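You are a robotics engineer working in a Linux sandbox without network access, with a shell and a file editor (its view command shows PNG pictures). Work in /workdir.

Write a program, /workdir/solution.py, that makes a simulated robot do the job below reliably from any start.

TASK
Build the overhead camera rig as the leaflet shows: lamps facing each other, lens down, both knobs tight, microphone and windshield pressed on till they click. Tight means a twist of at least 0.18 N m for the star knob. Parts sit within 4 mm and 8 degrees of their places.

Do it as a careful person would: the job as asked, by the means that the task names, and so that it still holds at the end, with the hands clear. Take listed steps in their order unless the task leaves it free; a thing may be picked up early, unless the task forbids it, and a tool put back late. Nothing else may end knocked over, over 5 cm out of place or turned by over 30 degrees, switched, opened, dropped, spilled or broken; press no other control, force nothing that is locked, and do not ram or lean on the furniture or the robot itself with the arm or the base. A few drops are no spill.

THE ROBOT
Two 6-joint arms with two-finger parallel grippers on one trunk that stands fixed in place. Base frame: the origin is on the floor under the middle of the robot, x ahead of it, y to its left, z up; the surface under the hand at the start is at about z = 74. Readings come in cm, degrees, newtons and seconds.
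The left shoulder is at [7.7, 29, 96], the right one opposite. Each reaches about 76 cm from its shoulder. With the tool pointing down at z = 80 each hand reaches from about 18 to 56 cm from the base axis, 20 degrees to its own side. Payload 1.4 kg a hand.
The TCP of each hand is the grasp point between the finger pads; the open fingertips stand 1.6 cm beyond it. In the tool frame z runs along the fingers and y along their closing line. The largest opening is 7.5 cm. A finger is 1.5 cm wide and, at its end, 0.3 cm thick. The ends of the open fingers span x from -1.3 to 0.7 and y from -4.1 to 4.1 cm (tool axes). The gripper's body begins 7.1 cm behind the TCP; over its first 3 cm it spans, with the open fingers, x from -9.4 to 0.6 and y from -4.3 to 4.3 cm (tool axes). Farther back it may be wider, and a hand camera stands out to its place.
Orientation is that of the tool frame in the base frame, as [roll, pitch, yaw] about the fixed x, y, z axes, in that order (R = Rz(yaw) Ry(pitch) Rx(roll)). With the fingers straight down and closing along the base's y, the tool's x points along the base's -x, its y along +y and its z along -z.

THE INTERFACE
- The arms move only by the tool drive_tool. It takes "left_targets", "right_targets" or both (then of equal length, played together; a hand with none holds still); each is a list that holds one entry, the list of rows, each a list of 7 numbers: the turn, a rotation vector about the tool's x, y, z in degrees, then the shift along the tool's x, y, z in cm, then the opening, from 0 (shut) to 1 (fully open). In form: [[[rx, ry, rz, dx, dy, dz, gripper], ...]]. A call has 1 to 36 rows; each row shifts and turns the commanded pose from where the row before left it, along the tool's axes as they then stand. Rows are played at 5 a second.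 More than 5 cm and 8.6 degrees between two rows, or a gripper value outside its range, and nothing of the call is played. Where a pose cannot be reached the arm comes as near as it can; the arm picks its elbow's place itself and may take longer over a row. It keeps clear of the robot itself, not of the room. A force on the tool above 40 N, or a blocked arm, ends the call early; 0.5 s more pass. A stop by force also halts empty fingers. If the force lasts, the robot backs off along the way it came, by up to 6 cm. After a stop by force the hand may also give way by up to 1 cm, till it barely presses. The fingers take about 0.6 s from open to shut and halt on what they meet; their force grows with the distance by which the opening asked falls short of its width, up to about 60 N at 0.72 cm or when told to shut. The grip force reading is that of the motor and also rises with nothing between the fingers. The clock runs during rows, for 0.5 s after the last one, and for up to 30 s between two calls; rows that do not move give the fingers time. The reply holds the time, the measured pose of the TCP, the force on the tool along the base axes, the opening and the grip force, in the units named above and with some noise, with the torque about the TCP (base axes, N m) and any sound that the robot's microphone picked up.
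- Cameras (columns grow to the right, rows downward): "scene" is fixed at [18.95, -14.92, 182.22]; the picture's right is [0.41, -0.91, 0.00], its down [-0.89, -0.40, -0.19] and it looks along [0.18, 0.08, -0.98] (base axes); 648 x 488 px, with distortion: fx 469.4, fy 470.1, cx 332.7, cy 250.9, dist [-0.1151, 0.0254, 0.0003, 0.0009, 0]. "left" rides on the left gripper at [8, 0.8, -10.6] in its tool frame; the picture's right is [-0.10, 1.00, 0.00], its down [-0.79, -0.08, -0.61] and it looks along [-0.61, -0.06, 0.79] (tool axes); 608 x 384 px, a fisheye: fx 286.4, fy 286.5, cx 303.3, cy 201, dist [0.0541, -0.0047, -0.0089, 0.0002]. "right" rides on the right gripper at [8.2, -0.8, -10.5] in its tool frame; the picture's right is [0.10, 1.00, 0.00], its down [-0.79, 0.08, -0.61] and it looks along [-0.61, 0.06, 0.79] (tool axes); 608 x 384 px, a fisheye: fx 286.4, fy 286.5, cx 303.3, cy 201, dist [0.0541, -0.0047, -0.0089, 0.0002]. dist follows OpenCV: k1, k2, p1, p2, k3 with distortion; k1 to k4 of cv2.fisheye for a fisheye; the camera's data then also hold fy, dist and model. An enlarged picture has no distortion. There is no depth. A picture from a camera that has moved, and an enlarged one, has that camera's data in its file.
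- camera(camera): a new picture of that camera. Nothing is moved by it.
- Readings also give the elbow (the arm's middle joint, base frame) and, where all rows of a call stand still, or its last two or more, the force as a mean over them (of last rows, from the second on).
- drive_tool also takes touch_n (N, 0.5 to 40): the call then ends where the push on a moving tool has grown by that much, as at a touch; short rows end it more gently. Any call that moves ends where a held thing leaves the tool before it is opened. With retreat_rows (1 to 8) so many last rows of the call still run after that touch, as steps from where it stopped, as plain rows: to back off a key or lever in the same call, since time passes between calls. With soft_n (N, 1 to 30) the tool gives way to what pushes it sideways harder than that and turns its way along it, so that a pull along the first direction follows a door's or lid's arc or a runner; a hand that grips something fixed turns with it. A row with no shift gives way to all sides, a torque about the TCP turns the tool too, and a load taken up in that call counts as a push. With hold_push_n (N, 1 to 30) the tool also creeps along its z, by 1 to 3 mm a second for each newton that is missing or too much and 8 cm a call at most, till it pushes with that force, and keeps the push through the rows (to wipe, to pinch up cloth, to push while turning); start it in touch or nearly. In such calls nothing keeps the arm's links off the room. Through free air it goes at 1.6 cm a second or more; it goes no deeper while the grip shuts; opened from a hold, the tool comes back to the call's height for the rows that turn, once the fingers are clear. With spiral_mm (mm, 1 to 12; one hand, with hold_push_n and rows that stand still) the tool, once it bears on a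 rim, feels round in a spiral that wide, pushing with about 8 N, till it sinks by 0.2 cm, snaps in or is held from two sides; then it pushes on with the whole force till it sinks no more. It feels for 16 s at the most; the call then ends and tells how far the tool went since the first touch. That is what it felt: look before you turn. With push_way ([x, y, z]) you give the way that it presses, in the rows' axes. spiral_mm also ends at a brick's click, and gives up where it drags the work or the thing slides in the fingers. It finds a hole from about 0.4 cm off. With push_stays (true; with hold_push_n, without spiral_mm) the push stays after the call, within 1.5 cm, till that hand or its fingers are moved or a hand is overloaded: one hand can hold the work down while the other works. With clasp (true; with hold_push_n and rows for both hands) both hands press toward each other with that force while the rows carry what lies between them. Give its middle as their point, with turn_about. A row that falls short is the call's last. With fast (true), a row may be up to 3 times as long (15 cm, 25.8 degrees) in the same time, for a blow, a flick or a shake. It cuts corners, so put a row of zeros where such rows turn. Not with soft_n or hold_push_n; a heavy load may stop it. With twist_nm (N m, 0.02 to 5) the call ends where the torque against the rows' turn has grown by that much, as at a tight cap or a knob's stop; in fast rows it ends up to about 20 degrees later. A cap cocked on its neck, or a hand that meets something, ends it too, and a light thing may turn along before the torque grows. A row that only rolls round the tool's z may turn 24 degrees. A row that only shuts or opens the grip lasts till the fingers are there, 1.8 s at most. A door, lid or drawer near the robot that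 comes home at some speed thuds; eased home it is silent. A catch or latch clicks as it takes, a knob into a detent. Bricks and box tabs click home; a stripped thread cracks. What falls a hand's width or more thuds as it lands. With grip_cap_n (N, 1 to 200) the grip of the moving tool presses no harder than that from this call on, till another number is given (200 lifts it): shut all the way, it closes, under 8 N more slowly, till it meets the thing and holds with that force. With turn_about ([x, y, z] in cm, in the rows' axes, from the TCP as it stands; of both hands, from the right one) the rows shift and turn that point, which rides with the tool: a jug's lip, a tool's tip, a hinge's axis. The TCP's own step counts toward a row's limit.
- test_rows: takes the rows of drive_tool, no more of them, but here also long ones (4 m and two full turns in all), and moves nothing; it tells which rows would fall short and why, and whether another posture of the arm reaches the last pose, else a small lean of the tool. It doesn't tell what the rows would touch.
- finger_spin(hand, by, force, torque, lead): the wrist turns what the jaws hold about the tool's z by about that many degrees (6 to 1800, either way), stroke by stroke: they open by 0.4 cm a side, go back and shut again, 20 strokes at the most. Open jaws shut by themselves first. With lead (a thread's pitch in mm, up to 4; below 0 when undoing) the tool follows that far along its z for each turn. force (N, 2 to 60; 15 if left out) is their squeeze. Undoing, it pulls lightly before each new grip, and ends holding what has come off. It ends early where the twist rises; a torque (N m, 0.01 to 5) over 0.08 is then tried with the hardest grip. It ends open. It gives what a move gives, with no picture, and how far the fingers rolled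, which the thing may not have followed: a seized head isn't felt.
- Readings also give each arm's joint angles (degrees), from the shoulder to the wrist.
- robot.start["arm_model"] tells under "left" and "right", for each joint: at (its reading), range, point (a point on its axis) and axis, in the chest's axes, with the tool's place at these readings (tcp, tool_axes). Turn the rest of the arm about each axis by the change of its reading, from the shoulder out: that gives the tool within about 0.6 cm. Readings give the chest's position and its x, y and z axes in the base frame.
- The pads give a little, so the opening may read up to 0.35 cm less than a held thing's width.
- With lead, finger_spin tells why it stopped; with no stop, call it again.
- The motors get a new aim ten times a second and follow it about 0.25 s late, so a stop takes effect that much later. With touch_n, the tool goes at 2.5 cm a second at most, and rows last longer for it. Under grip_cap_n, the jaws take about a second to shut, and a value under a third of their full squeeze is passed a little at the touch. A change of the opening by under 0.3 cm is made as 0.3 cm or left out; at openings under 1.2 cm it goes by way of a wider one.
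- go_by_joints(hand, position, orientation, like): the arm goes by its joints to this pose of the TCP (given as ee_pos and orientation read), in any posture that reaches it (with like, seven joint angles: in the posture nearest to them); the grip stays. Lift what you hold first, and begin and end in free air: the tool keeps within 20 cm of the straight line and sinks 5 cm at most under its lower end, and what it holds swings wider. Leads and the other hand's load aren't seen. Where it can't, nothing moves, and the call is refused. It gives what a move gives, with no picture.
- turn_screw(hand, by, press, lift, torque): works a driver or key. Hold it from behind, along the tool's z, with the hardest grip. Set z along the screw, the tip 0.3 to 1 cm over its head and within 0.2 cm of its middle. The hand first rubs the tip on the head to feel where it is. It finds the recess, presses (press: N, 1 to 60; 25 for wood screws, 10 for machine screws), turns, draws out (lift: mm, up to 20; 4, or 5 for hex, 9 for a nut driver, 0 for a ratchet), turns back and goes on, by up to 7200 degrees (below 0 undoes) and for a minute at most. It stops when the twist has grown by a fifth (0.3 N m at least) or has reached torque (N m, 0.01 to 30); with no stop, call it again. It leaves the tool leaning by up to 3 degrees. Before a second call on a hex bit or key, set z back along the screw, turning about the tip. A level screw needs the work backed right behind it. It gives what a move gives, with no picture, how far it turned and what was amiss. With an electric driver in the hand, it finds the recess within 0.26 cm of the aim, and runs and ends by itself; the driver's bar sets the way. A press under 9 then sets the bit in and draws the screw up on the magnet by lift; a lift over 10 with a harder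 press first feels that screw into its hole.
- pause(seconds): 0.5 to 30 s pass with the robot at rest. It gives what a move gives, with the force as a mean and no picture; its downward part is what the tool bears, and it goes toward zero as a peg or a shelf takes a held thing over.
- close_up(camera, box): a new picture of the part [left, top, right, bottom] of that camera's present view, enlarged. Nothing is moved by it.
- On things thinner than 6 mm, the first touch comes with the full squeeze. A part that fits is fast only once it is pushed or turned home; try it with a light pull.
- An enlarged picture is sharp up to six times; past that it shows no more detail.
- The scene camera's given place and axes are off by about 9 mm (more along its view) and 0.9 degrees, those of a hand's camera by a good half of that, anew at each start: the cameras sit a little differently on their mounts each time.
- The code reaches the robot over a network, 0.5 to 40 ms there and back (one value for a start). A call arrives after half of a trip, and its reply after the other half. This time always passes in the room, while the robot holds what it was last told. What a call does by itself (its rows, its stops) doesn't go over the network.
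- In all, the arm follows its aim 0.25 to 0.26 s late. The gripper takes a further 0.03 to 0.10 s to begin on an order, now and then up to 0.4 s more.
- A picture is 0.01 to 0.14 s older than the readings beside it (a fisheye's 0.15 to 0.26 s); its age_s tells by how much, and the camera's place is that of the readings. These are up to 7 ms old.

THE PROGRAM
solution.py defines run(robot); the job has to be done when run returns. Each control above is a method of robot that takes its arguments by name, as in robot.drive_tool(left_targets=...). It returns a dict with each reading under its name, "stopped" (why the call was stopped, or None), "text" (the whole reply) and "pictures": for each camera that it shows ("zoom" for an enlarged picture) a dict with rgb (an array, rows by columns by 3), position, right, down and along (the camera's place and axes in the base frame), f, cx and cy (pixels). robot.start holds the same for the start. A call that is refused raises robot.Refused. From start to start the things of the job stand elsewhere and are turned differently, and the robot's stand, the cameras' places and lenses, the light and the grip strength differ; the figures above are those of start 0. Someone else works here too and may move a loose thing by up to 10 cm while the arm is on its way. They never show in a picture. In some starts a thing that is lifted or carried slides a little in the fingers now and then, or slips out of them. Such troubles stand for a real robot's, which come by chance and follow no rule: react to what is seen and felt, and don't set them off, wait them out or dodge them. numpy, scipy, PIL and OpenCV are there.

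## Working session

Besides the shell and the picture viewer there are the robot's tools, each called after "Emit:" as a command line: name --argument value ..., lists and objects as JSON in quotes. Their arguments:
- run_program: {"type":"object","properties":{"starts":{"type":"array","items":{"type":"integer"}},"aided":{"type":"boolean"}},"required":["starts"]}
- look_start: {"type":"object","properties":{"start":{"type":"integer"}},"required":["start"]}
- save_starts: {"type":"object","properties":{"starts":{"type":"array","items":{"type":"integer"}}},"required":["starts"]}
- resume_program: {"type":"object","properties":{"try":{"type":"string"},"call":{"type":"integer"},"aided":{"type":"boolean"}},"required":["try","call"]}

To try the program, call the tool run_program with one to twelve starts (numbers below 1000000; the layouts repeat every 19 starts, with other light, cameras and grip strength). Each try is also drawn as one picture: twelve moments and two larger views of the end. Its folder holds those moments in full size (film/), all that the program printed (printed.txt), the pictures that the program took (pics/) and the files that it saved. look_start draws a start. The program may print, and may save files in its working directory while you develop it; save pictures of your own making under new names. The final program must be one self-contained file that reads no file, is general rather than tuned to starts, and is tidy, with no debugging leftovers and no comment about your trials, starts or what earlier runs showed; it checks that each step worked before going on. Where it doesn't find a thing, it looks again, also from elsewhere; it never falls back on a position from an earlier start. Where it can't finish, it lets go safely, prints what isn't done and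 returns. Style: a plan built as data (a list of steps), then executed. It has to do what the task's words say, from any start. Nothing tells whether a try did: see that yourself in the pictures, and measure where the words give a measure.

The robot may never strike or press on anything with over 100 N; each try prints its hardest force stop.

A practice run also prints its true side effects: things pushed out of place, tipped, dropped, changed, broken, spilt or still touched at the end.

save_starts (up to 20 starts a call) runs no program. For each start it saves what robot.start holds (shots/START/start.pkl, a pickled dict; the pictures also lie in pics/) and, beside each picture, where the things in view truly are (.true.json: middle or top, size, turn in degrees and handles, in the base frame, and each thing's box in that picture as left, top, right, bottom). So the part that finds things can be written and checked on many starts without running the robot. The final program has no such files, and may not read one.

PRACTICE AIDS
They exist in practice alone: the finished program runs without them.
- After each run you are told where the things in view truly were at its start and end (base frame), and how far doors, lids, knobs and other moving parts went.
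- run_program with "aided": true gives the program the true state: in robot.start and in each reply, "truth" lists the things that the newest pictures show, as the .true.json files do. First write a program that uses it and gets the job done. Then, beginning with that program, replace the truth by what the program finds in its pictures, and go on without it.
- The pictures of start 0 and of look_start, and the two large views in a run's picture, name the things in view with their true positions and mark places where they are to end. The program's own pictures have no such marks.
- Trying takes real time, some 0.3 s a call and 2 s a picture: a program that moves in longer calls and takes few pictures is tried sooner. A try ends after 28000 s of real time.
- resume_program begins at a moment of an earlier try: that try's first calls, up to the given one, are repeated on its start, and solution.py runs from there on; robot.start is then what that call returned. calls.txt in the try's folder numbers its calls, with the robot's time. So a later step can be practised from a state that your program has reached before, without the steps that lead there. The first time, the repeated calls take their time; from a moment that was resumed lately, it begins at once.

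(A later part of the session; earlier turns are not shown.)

View /workdir/runs/040_start1016/film.png

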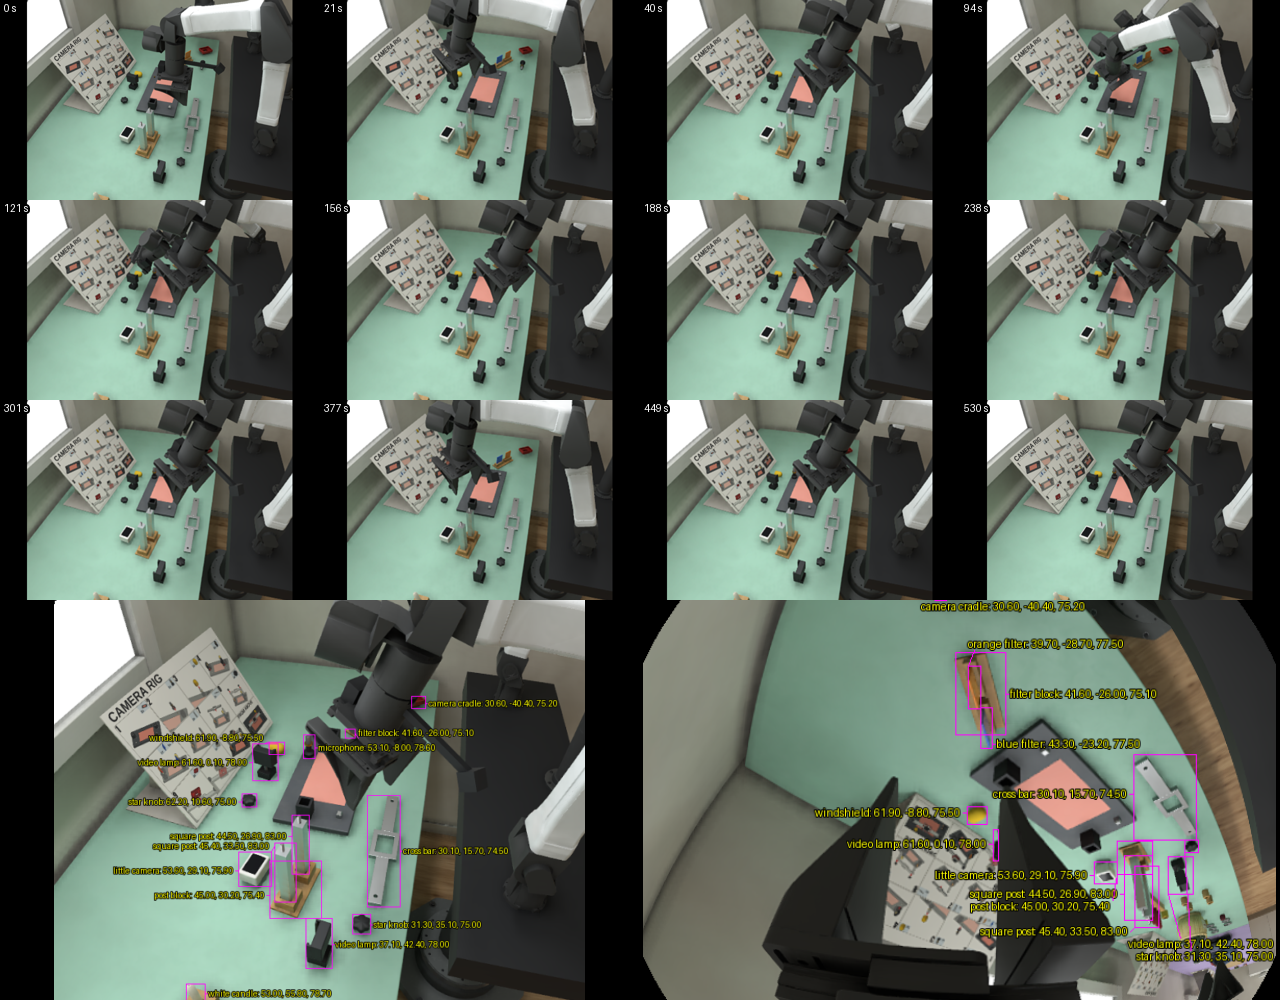

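View /workdir/runs/040_start1017/film.png

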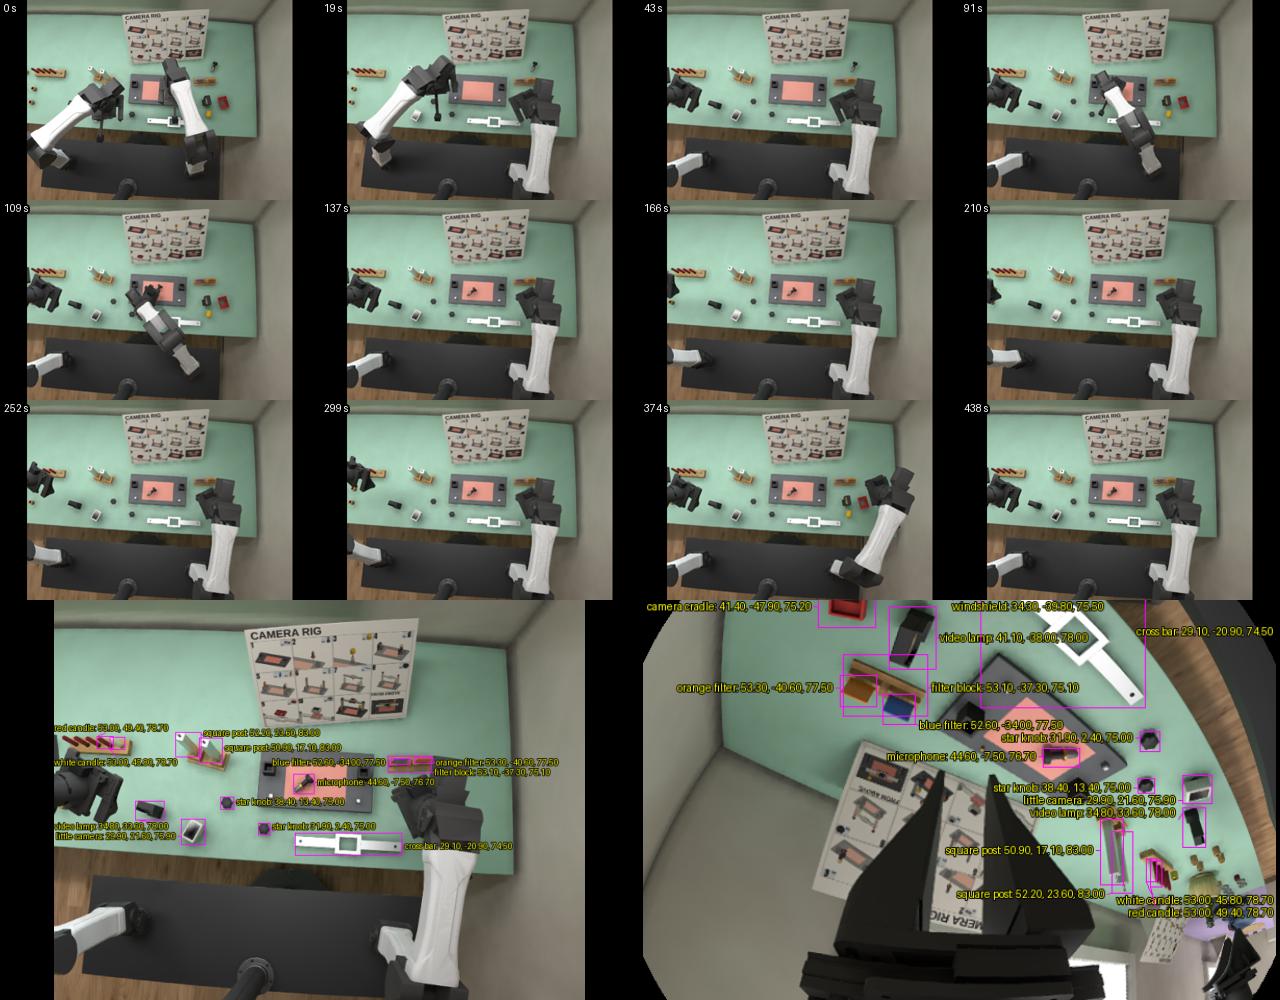

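View /workdir/runs/040_start1014/film.png

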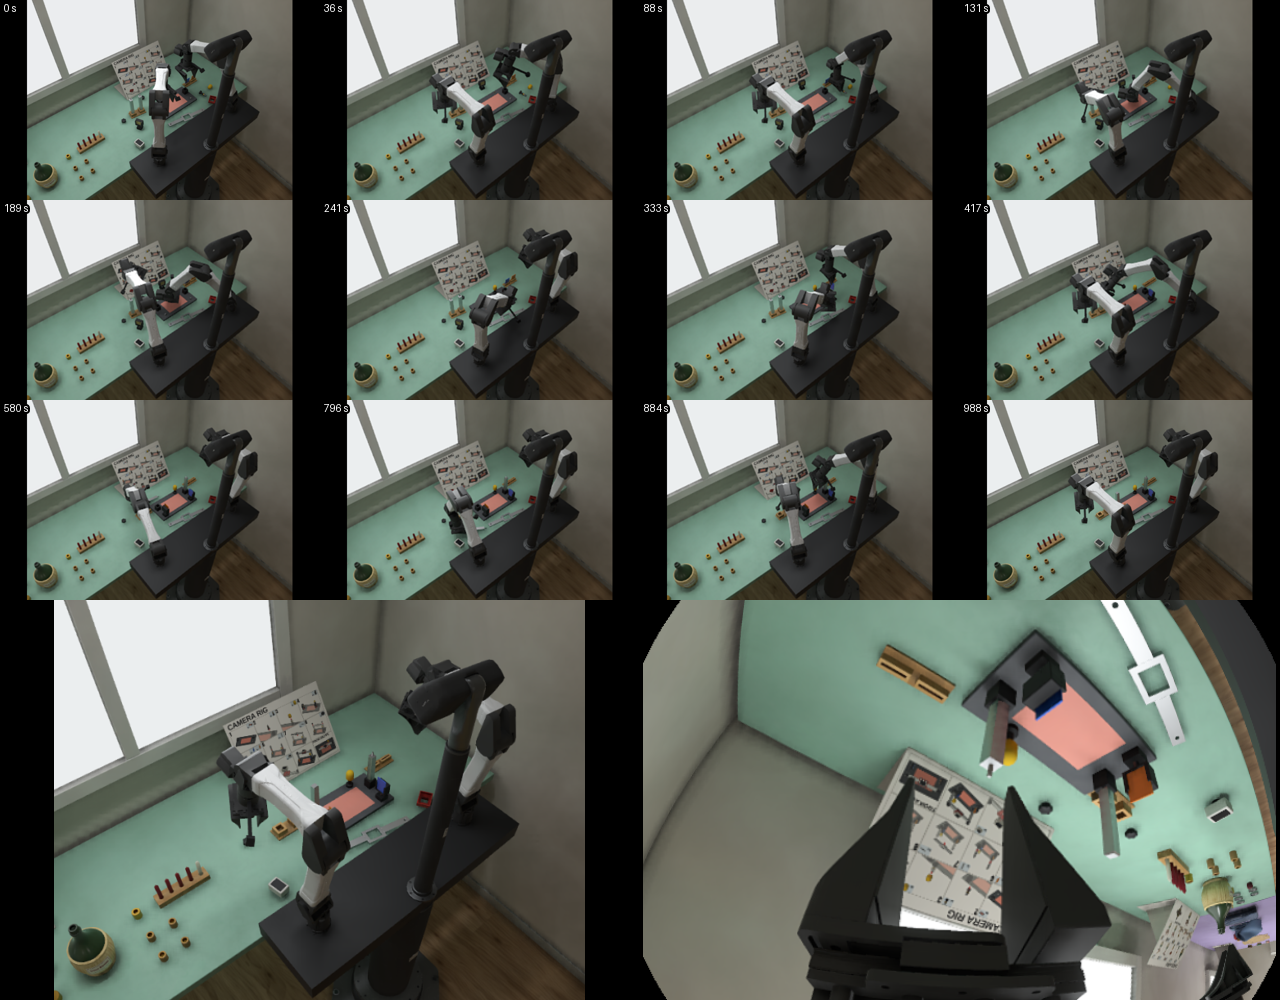

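```bash
cd /workdir; cat dev/src/b_parts.py dev/src/e_find.py
```

```text
# ------------------------------------------------------------------------------------- parts

FINGERTIP = np.array([[.6, 0, 1.6], [-.75, 0, 1.6]])     # its corners, in the tool's frame


def pinch(spot, width, closing, cost=0.0, above=-99.0, below=99.0, within=99.0):
    """Grasps of a spot from all around one closing line ('x', '-x', 'y', '-y' or 'z' of the part).

    The fingertips stay `above` and `below` given heights, and `within` a distance past the spot
    sideways, where a table may be. Gives each tool pose with its width and cost."""
    line = {'x': rz(90), '-x': rz(-90), 'y': rz(0), '-y': rz(180), 'z': rx(90)}[closing]
    grasps = []
    for tilt in (180,) if closing == 'z' else range(0, 360, 5):
        T = ry(tilt) @ at(z=-.4)
        tips = apply(T, FINGERTIP)
        way = np.sign(T[0, 2].round(3))
        back = max(0, (way * tips[:, 0]).max() - within)
        lowest, highest = spot[2] + np.sort(tips[:, 2])
        up = max(0, above - lowest) if T[2, 2] < .2 else min(0, below - highest)
        grasps.append((pose(spot) @ line @ at(-way * back, 0, up) @ T, width, cost))
    return grasps


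@dataclass(eq=False)
class Kind:
    """A sort of thing. Its frame has z up as it is built in, and its origin in the middle of its foot."""
    name: str
    shape: Shape
    colours: list        # the colour classes by which it is found
    folds: int           # its symmetry about z
    rests: list          # the ways it can lie on the table, the usual one first
    grasps: list = ()
    squeeze: float = 60
    depth: float = 0     # how far it sinks from first meeting its seat
    lead: float = .2     # and how far till it is sure to be in
    push: float = 8
    clicks: bool = False
    mouths: tuple = (0,)    # where along its x it meets its seat
    corner: tuple = ()      # for a close fit with no lead-in: a corner of the face that enters first
    reversible: bool = False    # whether it is the same upside down

    def __post_init__(self):
        self.symmetries = rz(np.arange(self.folds) * 360 / self.folds)
        if self.reversible:
            self.symmetries = combine([UPRIGHT, at(z=self.shape.high[2]) @ INVERTED], self.symmetries)
        self.round = self.folds > 6
        self.few_symmetries = self.symmetries[::3 if self.round else 1]
        self.rests = [self.shape.resting(R) for R in self.rests]

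    def period(self, rest):
        """The least turn on the table after which it looks the same."""
        return 360 / self.folds if abs(rest[2, 2]) > .99 else 360

    @cached_property
    def holds(self):
        """The grasps in which the pads, and only they, touch the part: tool poses, widths and costs."""
        pad = grid(np.arange(.6, -8, -.2), [1], np.arange(1.6, -6, -.2)).reshape(-1, 3)
        pad = pad[pad[:, 0] > np.interp(pad[:, 2], [-5.6, -4.3, -1.6, 1.6], [-9.4, -6.3, -3.2, -.75])]
        palm = np.array(PALM_BALLS)
        holds = []
        for T, width, cost in self.grasps:
            gaps, backs = [np.array([self.shape.outside(apply(T, pad * [1, side * y, 1])) for side in (1, -1)])
                           for y in (width / 2, width / 2 + .3)]
            patch = pad[(gaps.max(0) < .12) & (pad[:, 2] > -2)]
            room = (self.shape.distance(apply(T, palm[:, :3])) - palm[:, 3]).min()
            if len(patch) > 1 and gaps.min() > -.07 and backs.min() > .15 and room > 0:
                holds.append((T, width, cost + .5 / length(patch.std(0)) + 15 * (len(patch) < 6)))
        return tuple(map(np.array, zip(*holds)))


def star():
    """The knob's six lobes, as three crossed slabs and a round core."""
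    lobe = [apply(rz([a, -a]), [r, 0, z]) for r, a in [(1.66, 3), (1.59, 9), (1.51, 15), (1.3, 30)] for z in (.7, 1.8)]
    slabs = [apply(rz([a, a + 180]), np.vstack(lobe)).reshape(-1, 3) for a in (30, 90, 150)]
    return slabs + [lathe((1.365, .7), (1.365, 1.8))]


UPRIGHT, INVERTED = rz(0), rx(180)
MAT = 1.66      # the height of the mat on the rig's base

BASE = Kind('base', Shape(
    plate=[box(17, 32, (0, 1.65), .2)],
    pink=[box((-5.86, 4.72), 17.04, (1, MAT))],
    black=twice(walls((3.16, 3.16), (2.08, 2.08), (1.65, 5.4)), 1.94, 13),
    steel=twice([lathe((.85, 1.65), (.85, 2.55), (.58, 3), sides=4)], -5.5, 12),
    brass=[lathe((.35, 1.65), (.35, 2), (.22, 2.4), sides=16) + [6.75, -7, 0]]), ['pink'], 1, [UPRIGHT])

POST_BLOCK = Kind('post block', Shape(
    wood=[box(11.6, 5.6, (0, .56))] + twice(walls((4, 4), (2.36, 2.36), (.56, 2.76)), 3.3)), ['wood'], 2, [UPRIGHT])

FILTER_BLOCK = Kind('filter block', Shape(
    wood=[box(12.4, 4.4, (0, .56))] + twice(walls((5.6, 1.76), (4.45, .45), (.56, 2.18)), 3.3)),
    ['wood', 'blue'], 2, [UPRIGHT])

MICROPHONE = Kind('microphone', Shape(
    black=[lathe((1.4, 0), (1.4, 1)), lathe((1, 1), (.7, 1.3)), lathe((.7, 1), (.7, 3.4))],
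    brass=[lathe((1.03, 3.4), (1.03, 3.8))],
    grey=[lathe((.7, 3.8), (.7, 5.7), (.48, 6))]), ['black', 'pale', 'wood'], 36, [ry(97), UPRIGHT],
    pinch((0, 0, 5), 1.4, 'y', above=4.2, within=.55) + pinch((0, 0, 2.3), 1.4, 'y', within=.8)
    + pinch((0, 0, .6), 2.8, 'y', above=.2, within=1.1) + pinch((0, 0, 3.6), 2.06, 'y', 1, within=.7),
    depth=.75, push=30, clicks=True)

WINDSHIELD = Kind('windshield', Shape(
    yellow=[lathe((1.32, 0), (1.5, .3), (1.5, 2.63), (1.22, 3.34), (.61, 3.75), (.1, 3.8))],
    hole=[lathe((.76, -.01), (.76, .1))]), ['yellow'], 36, [ry(90), UPRIGHT],
    pinch((0, 0, 1.6), 3, 'y', within=1.1) + pinch((0, 0, 1.9), 3.7, 'z', 3), depth=2.2, push=30, clicks=True)

LAMP = Kind('lamp', Shape(
    black=[box(3.4, 3.4, (0, 1.9), .06), box(5, (-1.3, .6), (3.8, 8), .15), box(5, (.6, 1.35), (3.7, 4.1))]
    + twice([box((2.17, 2.5), (.6, 1.35), (4.1, 7.9)), box((1.78, 2.17), (1.04, 1.35), (4.1, 7.62))]),
    steel=[lathe((.5, 1.9), (.5, 3.8), sides=12)],
    led=[box(4.3, (.5, .62), (4.2, 7.7))]), ['black', 'wood'], 1, [UPRIGHT, rx(84), rx(-87), ry(96), ry(-96), INVERTED],
    [g for sign in ('', '-') for g in pinch((0, -.1, 6.3), 5, sign + 'x', .3, within=1)
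     + pinch((0, -.1, 5.2), 5, sign + 'x', within=1)
     + pinch((0, -.35, 7.4), 1.9, sign + 'y', .7, above=6.8) + pinch((0, 0, 1), 3.4, sign + 'y', 1, above=.3)
     + pinch((0, 0, 1), 3.4, sign + 'x', 1, above=.3)], depth=1.35, push=12)

BLUE_FILTER, ORANGE_FILTER = [Kind(
    colour + ' filter', Shape(**{colour: [box(4.2, .3, (0, 5.8))]}), [colour, 'pale'], 2, [rx(90)],
    pinch((0, 0, 5), .3, 'y', above=4.5) + pinch((0, 0, 5), 4.2, 'x', 4, above=4.25)
    + pinch((0, 0, 5), 4.2, 'x', 15, above=4.25, within=.05),
    squeeze=30, depth=3.9, lead=.65, push=17, reversible=True) for colour in ('blue', 'orange')]

POST = Kind('post', Shape(
    steel=[np.vstack([box(2, 2, (.45, 15)), box(1.3, 1.3, (0, 0))]),
           lathe((.3, 15), (.3, 16.6), (.18, 16.8), sides=12)]), ['pale'], 4, [ry(90)],
    [g for z in (7.5, 10, 12, 13.8) for g in pinch((0, 0, z), 2, 'y', 2 / (15 - z), within=.8)], depth=3.75, push=10)

BAR = Kind('cross bar', Shape(
    steel=walls((7.05, 5.5), (4.8, 3.6), (0, 1)) + twice([box((3.5, 14.6), 2.55, (0, 1))]),
    hole=twice([lathe((.38, .9), (.38, 1.005), sides=16)], 13)), ['pale'], 2, [UPRIGHT],
    [g for x in (0, 2, -2) for g in pinch((x, 0, .5), 5.5, 'y', .6 * abs(x), above=.15)]
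    + [g for x in (5.5, -5.5) for g in pinch((x, 0, .5), 2.55, 'y', 5, above=.15)]
    + [g for y in (2.7, -2.7) for g in pinch((0, y, .5), 7.05, 'x', 11, above=.15)], depth=1.8, mouths=(-13, 13))

KNOB = Kind('star knob', Shape(
    black=[lathe((.9, 0), (.9, .7))] + star()), ['black'], 6, [UPRIGHT, INVERTED, rx(90)],
    pinch((0, 0, 1.2), 3.3, 'y', 0, .35, 1.6) + pinch((0, 0, 1.2), 3, 'x', 30, .35, 1.6, 1.1), depth=.85, push=5)

CRADLE = Kind('cradle', Shape(
    red=walls((6.7, 4.9), (6, 4.22), (1.4, 2.4)) + walls((6.7, 4.9), (2.74, 2.74), (1, 1.4))
    + walls((4.6, 3.4), (2.74, 2.74), (0, 1))), ['red'], 2, [UPRIGHT, INVERTED, rx(90), ry(90)],
    pinch((0, 0, 1.8), 4.9, 'y', 0, 1.35, 2.15) + pinch((0, 0, 1.8), 6.7, 'x', 1.5, 1.35, 2.15),
    depth=1, push=5, corner=(2.3, 1.7, 0))

CAMERA = Kind('camera', Shape(
    white=[box(5.8, 4, (1, 3.79), .4)], screen=[box(4.4, 3, (3.6, 3.8))],
    black=[lathe((1.2, 0), (1.2, 1))]), ['pale', 'black'], 2, [UPRIGHT, INVERTED, rx(90), ry(90)],
    pinch((0, 0, 2.8), 4, 'y', 0, 2.4, 3.4) + pinch((0, 0, 2.8), 5.8, 'x', .3, 2.4, 3.4),
    depth=1, push=5, corner=(2.9, 2, 1))


# What is to be found, the more striking things first, and the blocks in whose slots some of them stand.
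INVENTORY = [POST_BLOCK, POST, POST, FILTER_BLOCK, BLUE_FILTER, ORANGE_FILTER, CRADLE, WINDSHIELD, BAR, LAMP, LAMP,
             CAMERA, MICROPHONE, KNOB, KNOB]
BLOCK_OF = {POST: POST_BLOCK, BLUE_FILTER: FILTER_BLOCK, ORANGE_FILTER: FILTER_BLOCK}
SLOTS = at([-3.3, 3.3], 0, .6)


class Thing(Frame):
    """A thing on the table or in the rig. Its stance gives the covariance with which it may lie off its pose."""

    def __init__(self, kind, T, parent=None, stance=None):
        super().__init__(T, parent, kind.shape)
        self.kind, self.stance = kind, stance
        self.rivals = []        # other poses that a closer look may yet bear out
        self.origins = []       # where it has lain on the table
        self.hold = None        # the tool's pose on it, as it was last meant to be taken
        self.entered = False    # whether it stands straight in its seat's mouth, or deeper
        self.turned = 0         # how far it has been screwed on

    @property
    def middle(self):
        return apply(self.world, self.shape.middle)

    @property
    def region(self):
        return self.middle + 1.2 * (apply(self.world, self.shape.bounds) - self.middle)

    @property
    def flat(self):
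        """Whether it lies so low that the fingertips have to touch the table to take it."""
        return np.ptp(self.region[:, 2]) < .8

    def variants(self):
        """Its pose, and other ways in which it could lie on the same spot."""
        spot, radius = at(*self.middle[:2], apply(self.world, self.shape.corners)[:, 2].min()), self.shape.radius
        poses = spot @ rz(np.array([0, -45, 45, -90, 90]) / radius) @ inv(spot) @ self.world
        if radius > 6:
            return list(combine(poses, at([0, -1.5, 1.5, 0, 0], [0, 0, 0, -.8, .8])))
        return [*poses, *[spot @ rz(yaw) @ R for R in self.kind.rests for yaw in np.arange(0, self.kind.period(R), 30)]]


# ---------------------------------------------------------------------------- finding things

# Ranges of log brightness, log red/green and log blue/green, each relative to the table's.
CLASSES = {
    'table': ((-.75, .5), (-.055, .055), (-.055, .055)), 'black': ((-4, -.58), (-.1, .45), (-.2, .35)),
    'pale': ((-.6, 2), (.06, .33), (-.1, .25)), 'pink': ((-.4, 1), (.42, .8), (-.12, .15)),
    'red': ((-2, 0), (.75, 3), (-.4, .4)), 'yellow': ((-1, 1), (.2, .6), (-3, -.6)),
    'wood': ((-1.3, .4), (.25, .85), (-.9, -.13)), 'blue': ((-2, 1), (-2, .35), (.26, 3)),
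    'plate': ((-1, -.15), (.15, .27), (.08, .19)), 'orange': ((-1.3, 1), (.3, 1.3), (-3.5, -.13))}
CELL = .5
FLOOR_PLAN = np.arange(15, 85, CELL), np.arange(-72, 66, CELL)


def hidden(view, arms):
    """A mask of the pixels in which the robot may be in the way."""
    pixels = grid(*[np.arange(0, n, 4) + 1.5 for n in view.lens.size[::-1]])[..., ::-1]
    camera, own = view.camera.world, view.lens.rays(pixels.reshape(-1, 2))
    rays = own @ camera[:3, :3].T
    mask = (cast(view.hand, camera[:3, 3], rays)[3] >= 0) | (own[:, 2] < .52)
    for arm in arms:
        if arm is not view.arm:
            centres, radii = arm.bulk()[:, :3] - camera[:3, 3], arm.bulk()[:, 3]
            mask |= ((centres ** 2).sum(1) - np.maximum(rays @ centres.T, 0) ** 2 < radii ** 2).any(1)
    mask = ndimage.binary_dilation(mask.reshape(pixels.shape[:2]))
    return cv2.resize(mask.astype(np.float32), tuple(view.lens.size.tolist()))


def classify(view, arms):
    """An image with one channel for each colour class and a last one that tells where the room is seen."""
    seen = hidden(view, arms) < .1
    rgb = cv2.GaussianBlur(np.float32(view.rgb), (0, 0), .7) + 8
    features = np.log(np.dstack([rgb.mean(2), rgb[..., 0] / rgb[..., 1], rgb[..., 2] / rgb[..., 1]]))
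    spots = view.pixels(grid(np.arange(28, 62), np.arange(-50, 50), [TABLE]).reshape(-1, 3))
    spots = spots[view.lens.shows(spots) & (sample(seen.astype(np.float32), spots) > .5)]
    tints = sample(features, spots)
    like = length(tints[::10, None, 1:] - tints[:, 1:]) < .05
    features -= np.median(tints[like[like.sum(1).argmax()]], axis=0)
    masks = [cv2.inRange(features, *np.transpose(ranges)) > 0 for ranges in CLASSES.values()]
    return (np.dstack([*masks, seen]) & seen[..., None]).astype(np.uint8) * 255


def spot_rig(view):
    """Where a wide view alone puts the rig, going by its pink mat; None if it is not seen well."""
    count, labels, stats, _ = cv2.connectedComponentsWithStats(view.classes[..., list(CLASSES).index('pink')].copy())
    if count < 2:
        return None
    pixels = np.argwhere(labels == 1 + stats[1:, cv2.CC_STAT_AREA].argmax())[:, ::-1]
    eye, rays = view.camera.world[:3, 3], view.lens.rays(pixels) @ view.camera.world[:3, :3].T
    points = eye + rays * (TABLE + MAT - eye[2]) / np.minimum(rays[:, 2:], -.1)
    middle, (width, depth), yaw = cv2.minAreaRect(points[:, :2].astype(np.float32))
    yaw = (yaw + 90 * (width > depth) + 90) % 180 - 90
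    best, support = None, .55
    for nudge in (0, 6, -6):
        rig = Thing(BASE, at(*middle, TABLE) @ rz(yaw + nudge) @ at(.57))
        result = fit([view], [rig], [], {rig: spread(rig, 3, 5)}, (2.5, 1.6, 1, .6, .4, .25, .15))
        if result.support[rig] > support:
            best, support = rig.T, result.support[rig]
    return best


class Evidence:
    """For each cell of the space above the table: the share of the wide views that show each colour class there.

    The rig's base counts as a raised part of the table. Where `foreign` things stand, no part is sought."""

    def __init__(self, views, rig, foreign):
        self.views = views
        self.cells = grid(*FLOOR_PLAN, TABLE + CELL * np.arange(18)).astype(np.float32)
        self.on_rig = rig.shape.distance(apply(inv(rig.world), self.cells[:, :, 1])) < 0
        self.cells[self.on_rig] += MAT * UP
        self.taken = np.zeros(self.cells.shape[:3], bool)
        votes = np.zeros((*self.taken.shape, len(CLASSES) + 1), np.float32)
        for view, (cells, tally) in product(views, zip(self.cells, votes)):
            pixels = view.pixels(cells)
            weight = view.lens.shows(pixels) / length(cells - view.camera.world[:3, 3]) ** 2
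            tally += sample(view.classes, pixels) * np.float32(weight)[..., None]
        self.share = dict(zip(CLASSES, np.moveaxis(votes[..., :-1] / (votes[..., -1:] + .005), -1, 0)))
        plate = self.on_rig[..., None] * self.share['plate']
        self.share['table'] += self.on_rig[..., None] * self.share['pink'] + plate
        self.share.update({name: (self.share[name] - plate).clip(0) for name in ('black', 'pale')})
        bare = np.argwhere(ndimage.binary_opening(self.share['table'][..., 0] > .5, np.ones((7, 7))))
        outline = cv2.convexHull(bare[:, ::-1].astype(np.int32))
        top = cv2.fillConvexPoly(np.zeros(self.taken.shape[:2], np.uint8), outline, 1)
        self.top = (ndimage.binary_erosion(top, iterations=2) & ~foreign)[..., None]

    def take(self, thing):
        """Marks the cells that a known thing accounts for."""
        near = length(self.cells - thing.middle) < thing.shape.radius + 1
        self.taken[near] |= thing.shape.distance(apply(inv(thing.world), self.cells[near])) < .6

    def best_views(self, point, count=7):
        """The nearest of the views that show a point."""
        def shown(view):
            pixel = view.pixels(point[None])
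            return view.lens.shows(pixel, 8)[0] and sample(view.classes, pixel)[0, -1] > 127
        return sorted(filter(shown, self.views), key=lambda view: length(view.camera.world[:3, 3] - point))[:count]

    def guesses(self, kind, count=8):
        """Places where the cells within a thing would have its colours and those around it the table's.

        Gives a score and the likely poses for each of the best places."""
        pad, (nx, ny) = int(kind.shape.radius / CELL) + 5, self.cells.shape[:2]
        free = ~self.taken & self.top
        free[self.on_rig, :2] = free[self.on_rig, 2:3]
        inner = sum(self.share[name] for name in kind.colours).clip(0, 1) * free
        inner *= np.sqrt((2.5 * ndimage.maximum_filter(self.share[kind.colours[0]], 3)).clip(0, 1))
        outer = np.maximum(np.maximum.accumulate((2 * self.share['table']).clip(0, 1), axis=2), .7 * ~free)
        inner, outer = [np.pad(np.moveaxis(a, 2, 0), [(0, 0), (pad, pad), (pad, pad)]) for a in (inner, outer)]

        def mean(layers, points):
            cells = np.round(points / CELL).astype(int) + [pad, pad, 0]
            return sum(layers[k, i:i + nx, j:j + ny] for i, j, k in cells) / len(cells)

        scores, yaws, random = [], [], np.random.default_rng(0)
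        for rest in kind.rests:
            corners = apply(rest, kind.shape.bounds)
            low, high = corners.min(0) - [1.5, 1.5, 0], np.minimum(corners.max(0) + 1.5, [99, 99, 8.5])
            points = random.uniform(low, high, (6000, 3))
            distance = kind.shape.outside(apply(inv(rest), points))
            within, around = points[distance < -.1][:90], points[(distance > .8) & (distance < 1.5)][:60]
            turns = np.arange(0, kind.period(rest), min(20, 45 / kind.shape.radius))
            stack = [mean(inner, apply(rz(a), within)) * mean(outer, apply(rz(a), around)) for a in turns]
            scores.append(np.max(stack, 0).ravel())
            yaws.append(turns[np.argmax(stack, 0)].ravel())
        scores, spots = np.array(scores) * self.top.ravel(), self.cells[:, :, 0].reshape(-1, 3)
        for _ in range(count):
            near = length(spots - spots[scores.max(0).argmax()]) < 3
            best = (scores * near).argmax(1)
            yield scores.max(), [pose(spots[i]) @ rz(yaw[i] + flip) @ rest
                                 for i, score, yaw, rest in zip(best, scores, yaws, kind.rests)
                                 if score[i] > .8 * scores.max()
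                                 for flip in (0, 180) if not flip or kind.folds % 2 or abs(rest[2, 2]) < .99]
            scores[:, near] = 0

    def clutter(self):
        """The height of whatever else stands in each column of cells, and where the table is bare."""
        clear = self.share['table'] > .15
        bare = clear[..., 0] | ndimage.binary_dilation(self.taken.any(2), iterations=4)
        bare = ~ndimage.binary_opening(~bare, np.ones((2, 2)))
        on_table = np.maximum.accumulate(ndimage.binary_opening(bare, np.ones((5, 5))), axis=0)
        things = on_table & ~bare
        height = np.where(clear.any(2), CELL * clear.argmax(2), 14.0) * things
        labels = ndimage.label(height > 9)[0]
        leaflet = (labels > 0) & (np.bincount(labels.ravel())[labels] > 150 / CELL ** 2)
        height[leaflet] = np.minimum(1.5 + 2.1 * CELL * np.cumsum(leaflet, axis=0), 35)[leaflet]
        height[:, ~on_table.any(0)] = 99
        return height, bare & on_table


def best_fit(views, things, others, priors, reaches, poses, enough=1.0):
    """Fits with the first thing starting from each of several poses, and keeps the best outcome.

    It ends once every picture bears the thing out `enough`. Gives the fit, and the poses that did nearly as well."""
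    thing, starts, trials = things[0], {frame: frame.T for frame in priors}, []
    for thing.T in poses:
        for frame, T in starts.items():
            frame.T = T
        result = fit(views, things, others, {**priors, thing: thing.stance(thing)}, reaches)
        ends = {frame: frame.T for frame in (thing, *priors)}
        trials.append((result.support[thing] + .02 * (not trials), result, ends))
        if result.poorest[thing] > enough:
            break
    note('      trials', np.array([trial[0] for trial in trials[:14]]), level=3 + (len(trials) < 2))  #dbg
    trials.sort(key=lambda trial: -trial[0])
    support, result, ends = trials[0]
    for frame, T in ends.items():
        frame.T = T
    return result, [ends[thing] for other, _, ends in trials[1:] if other > .7 * support]
```

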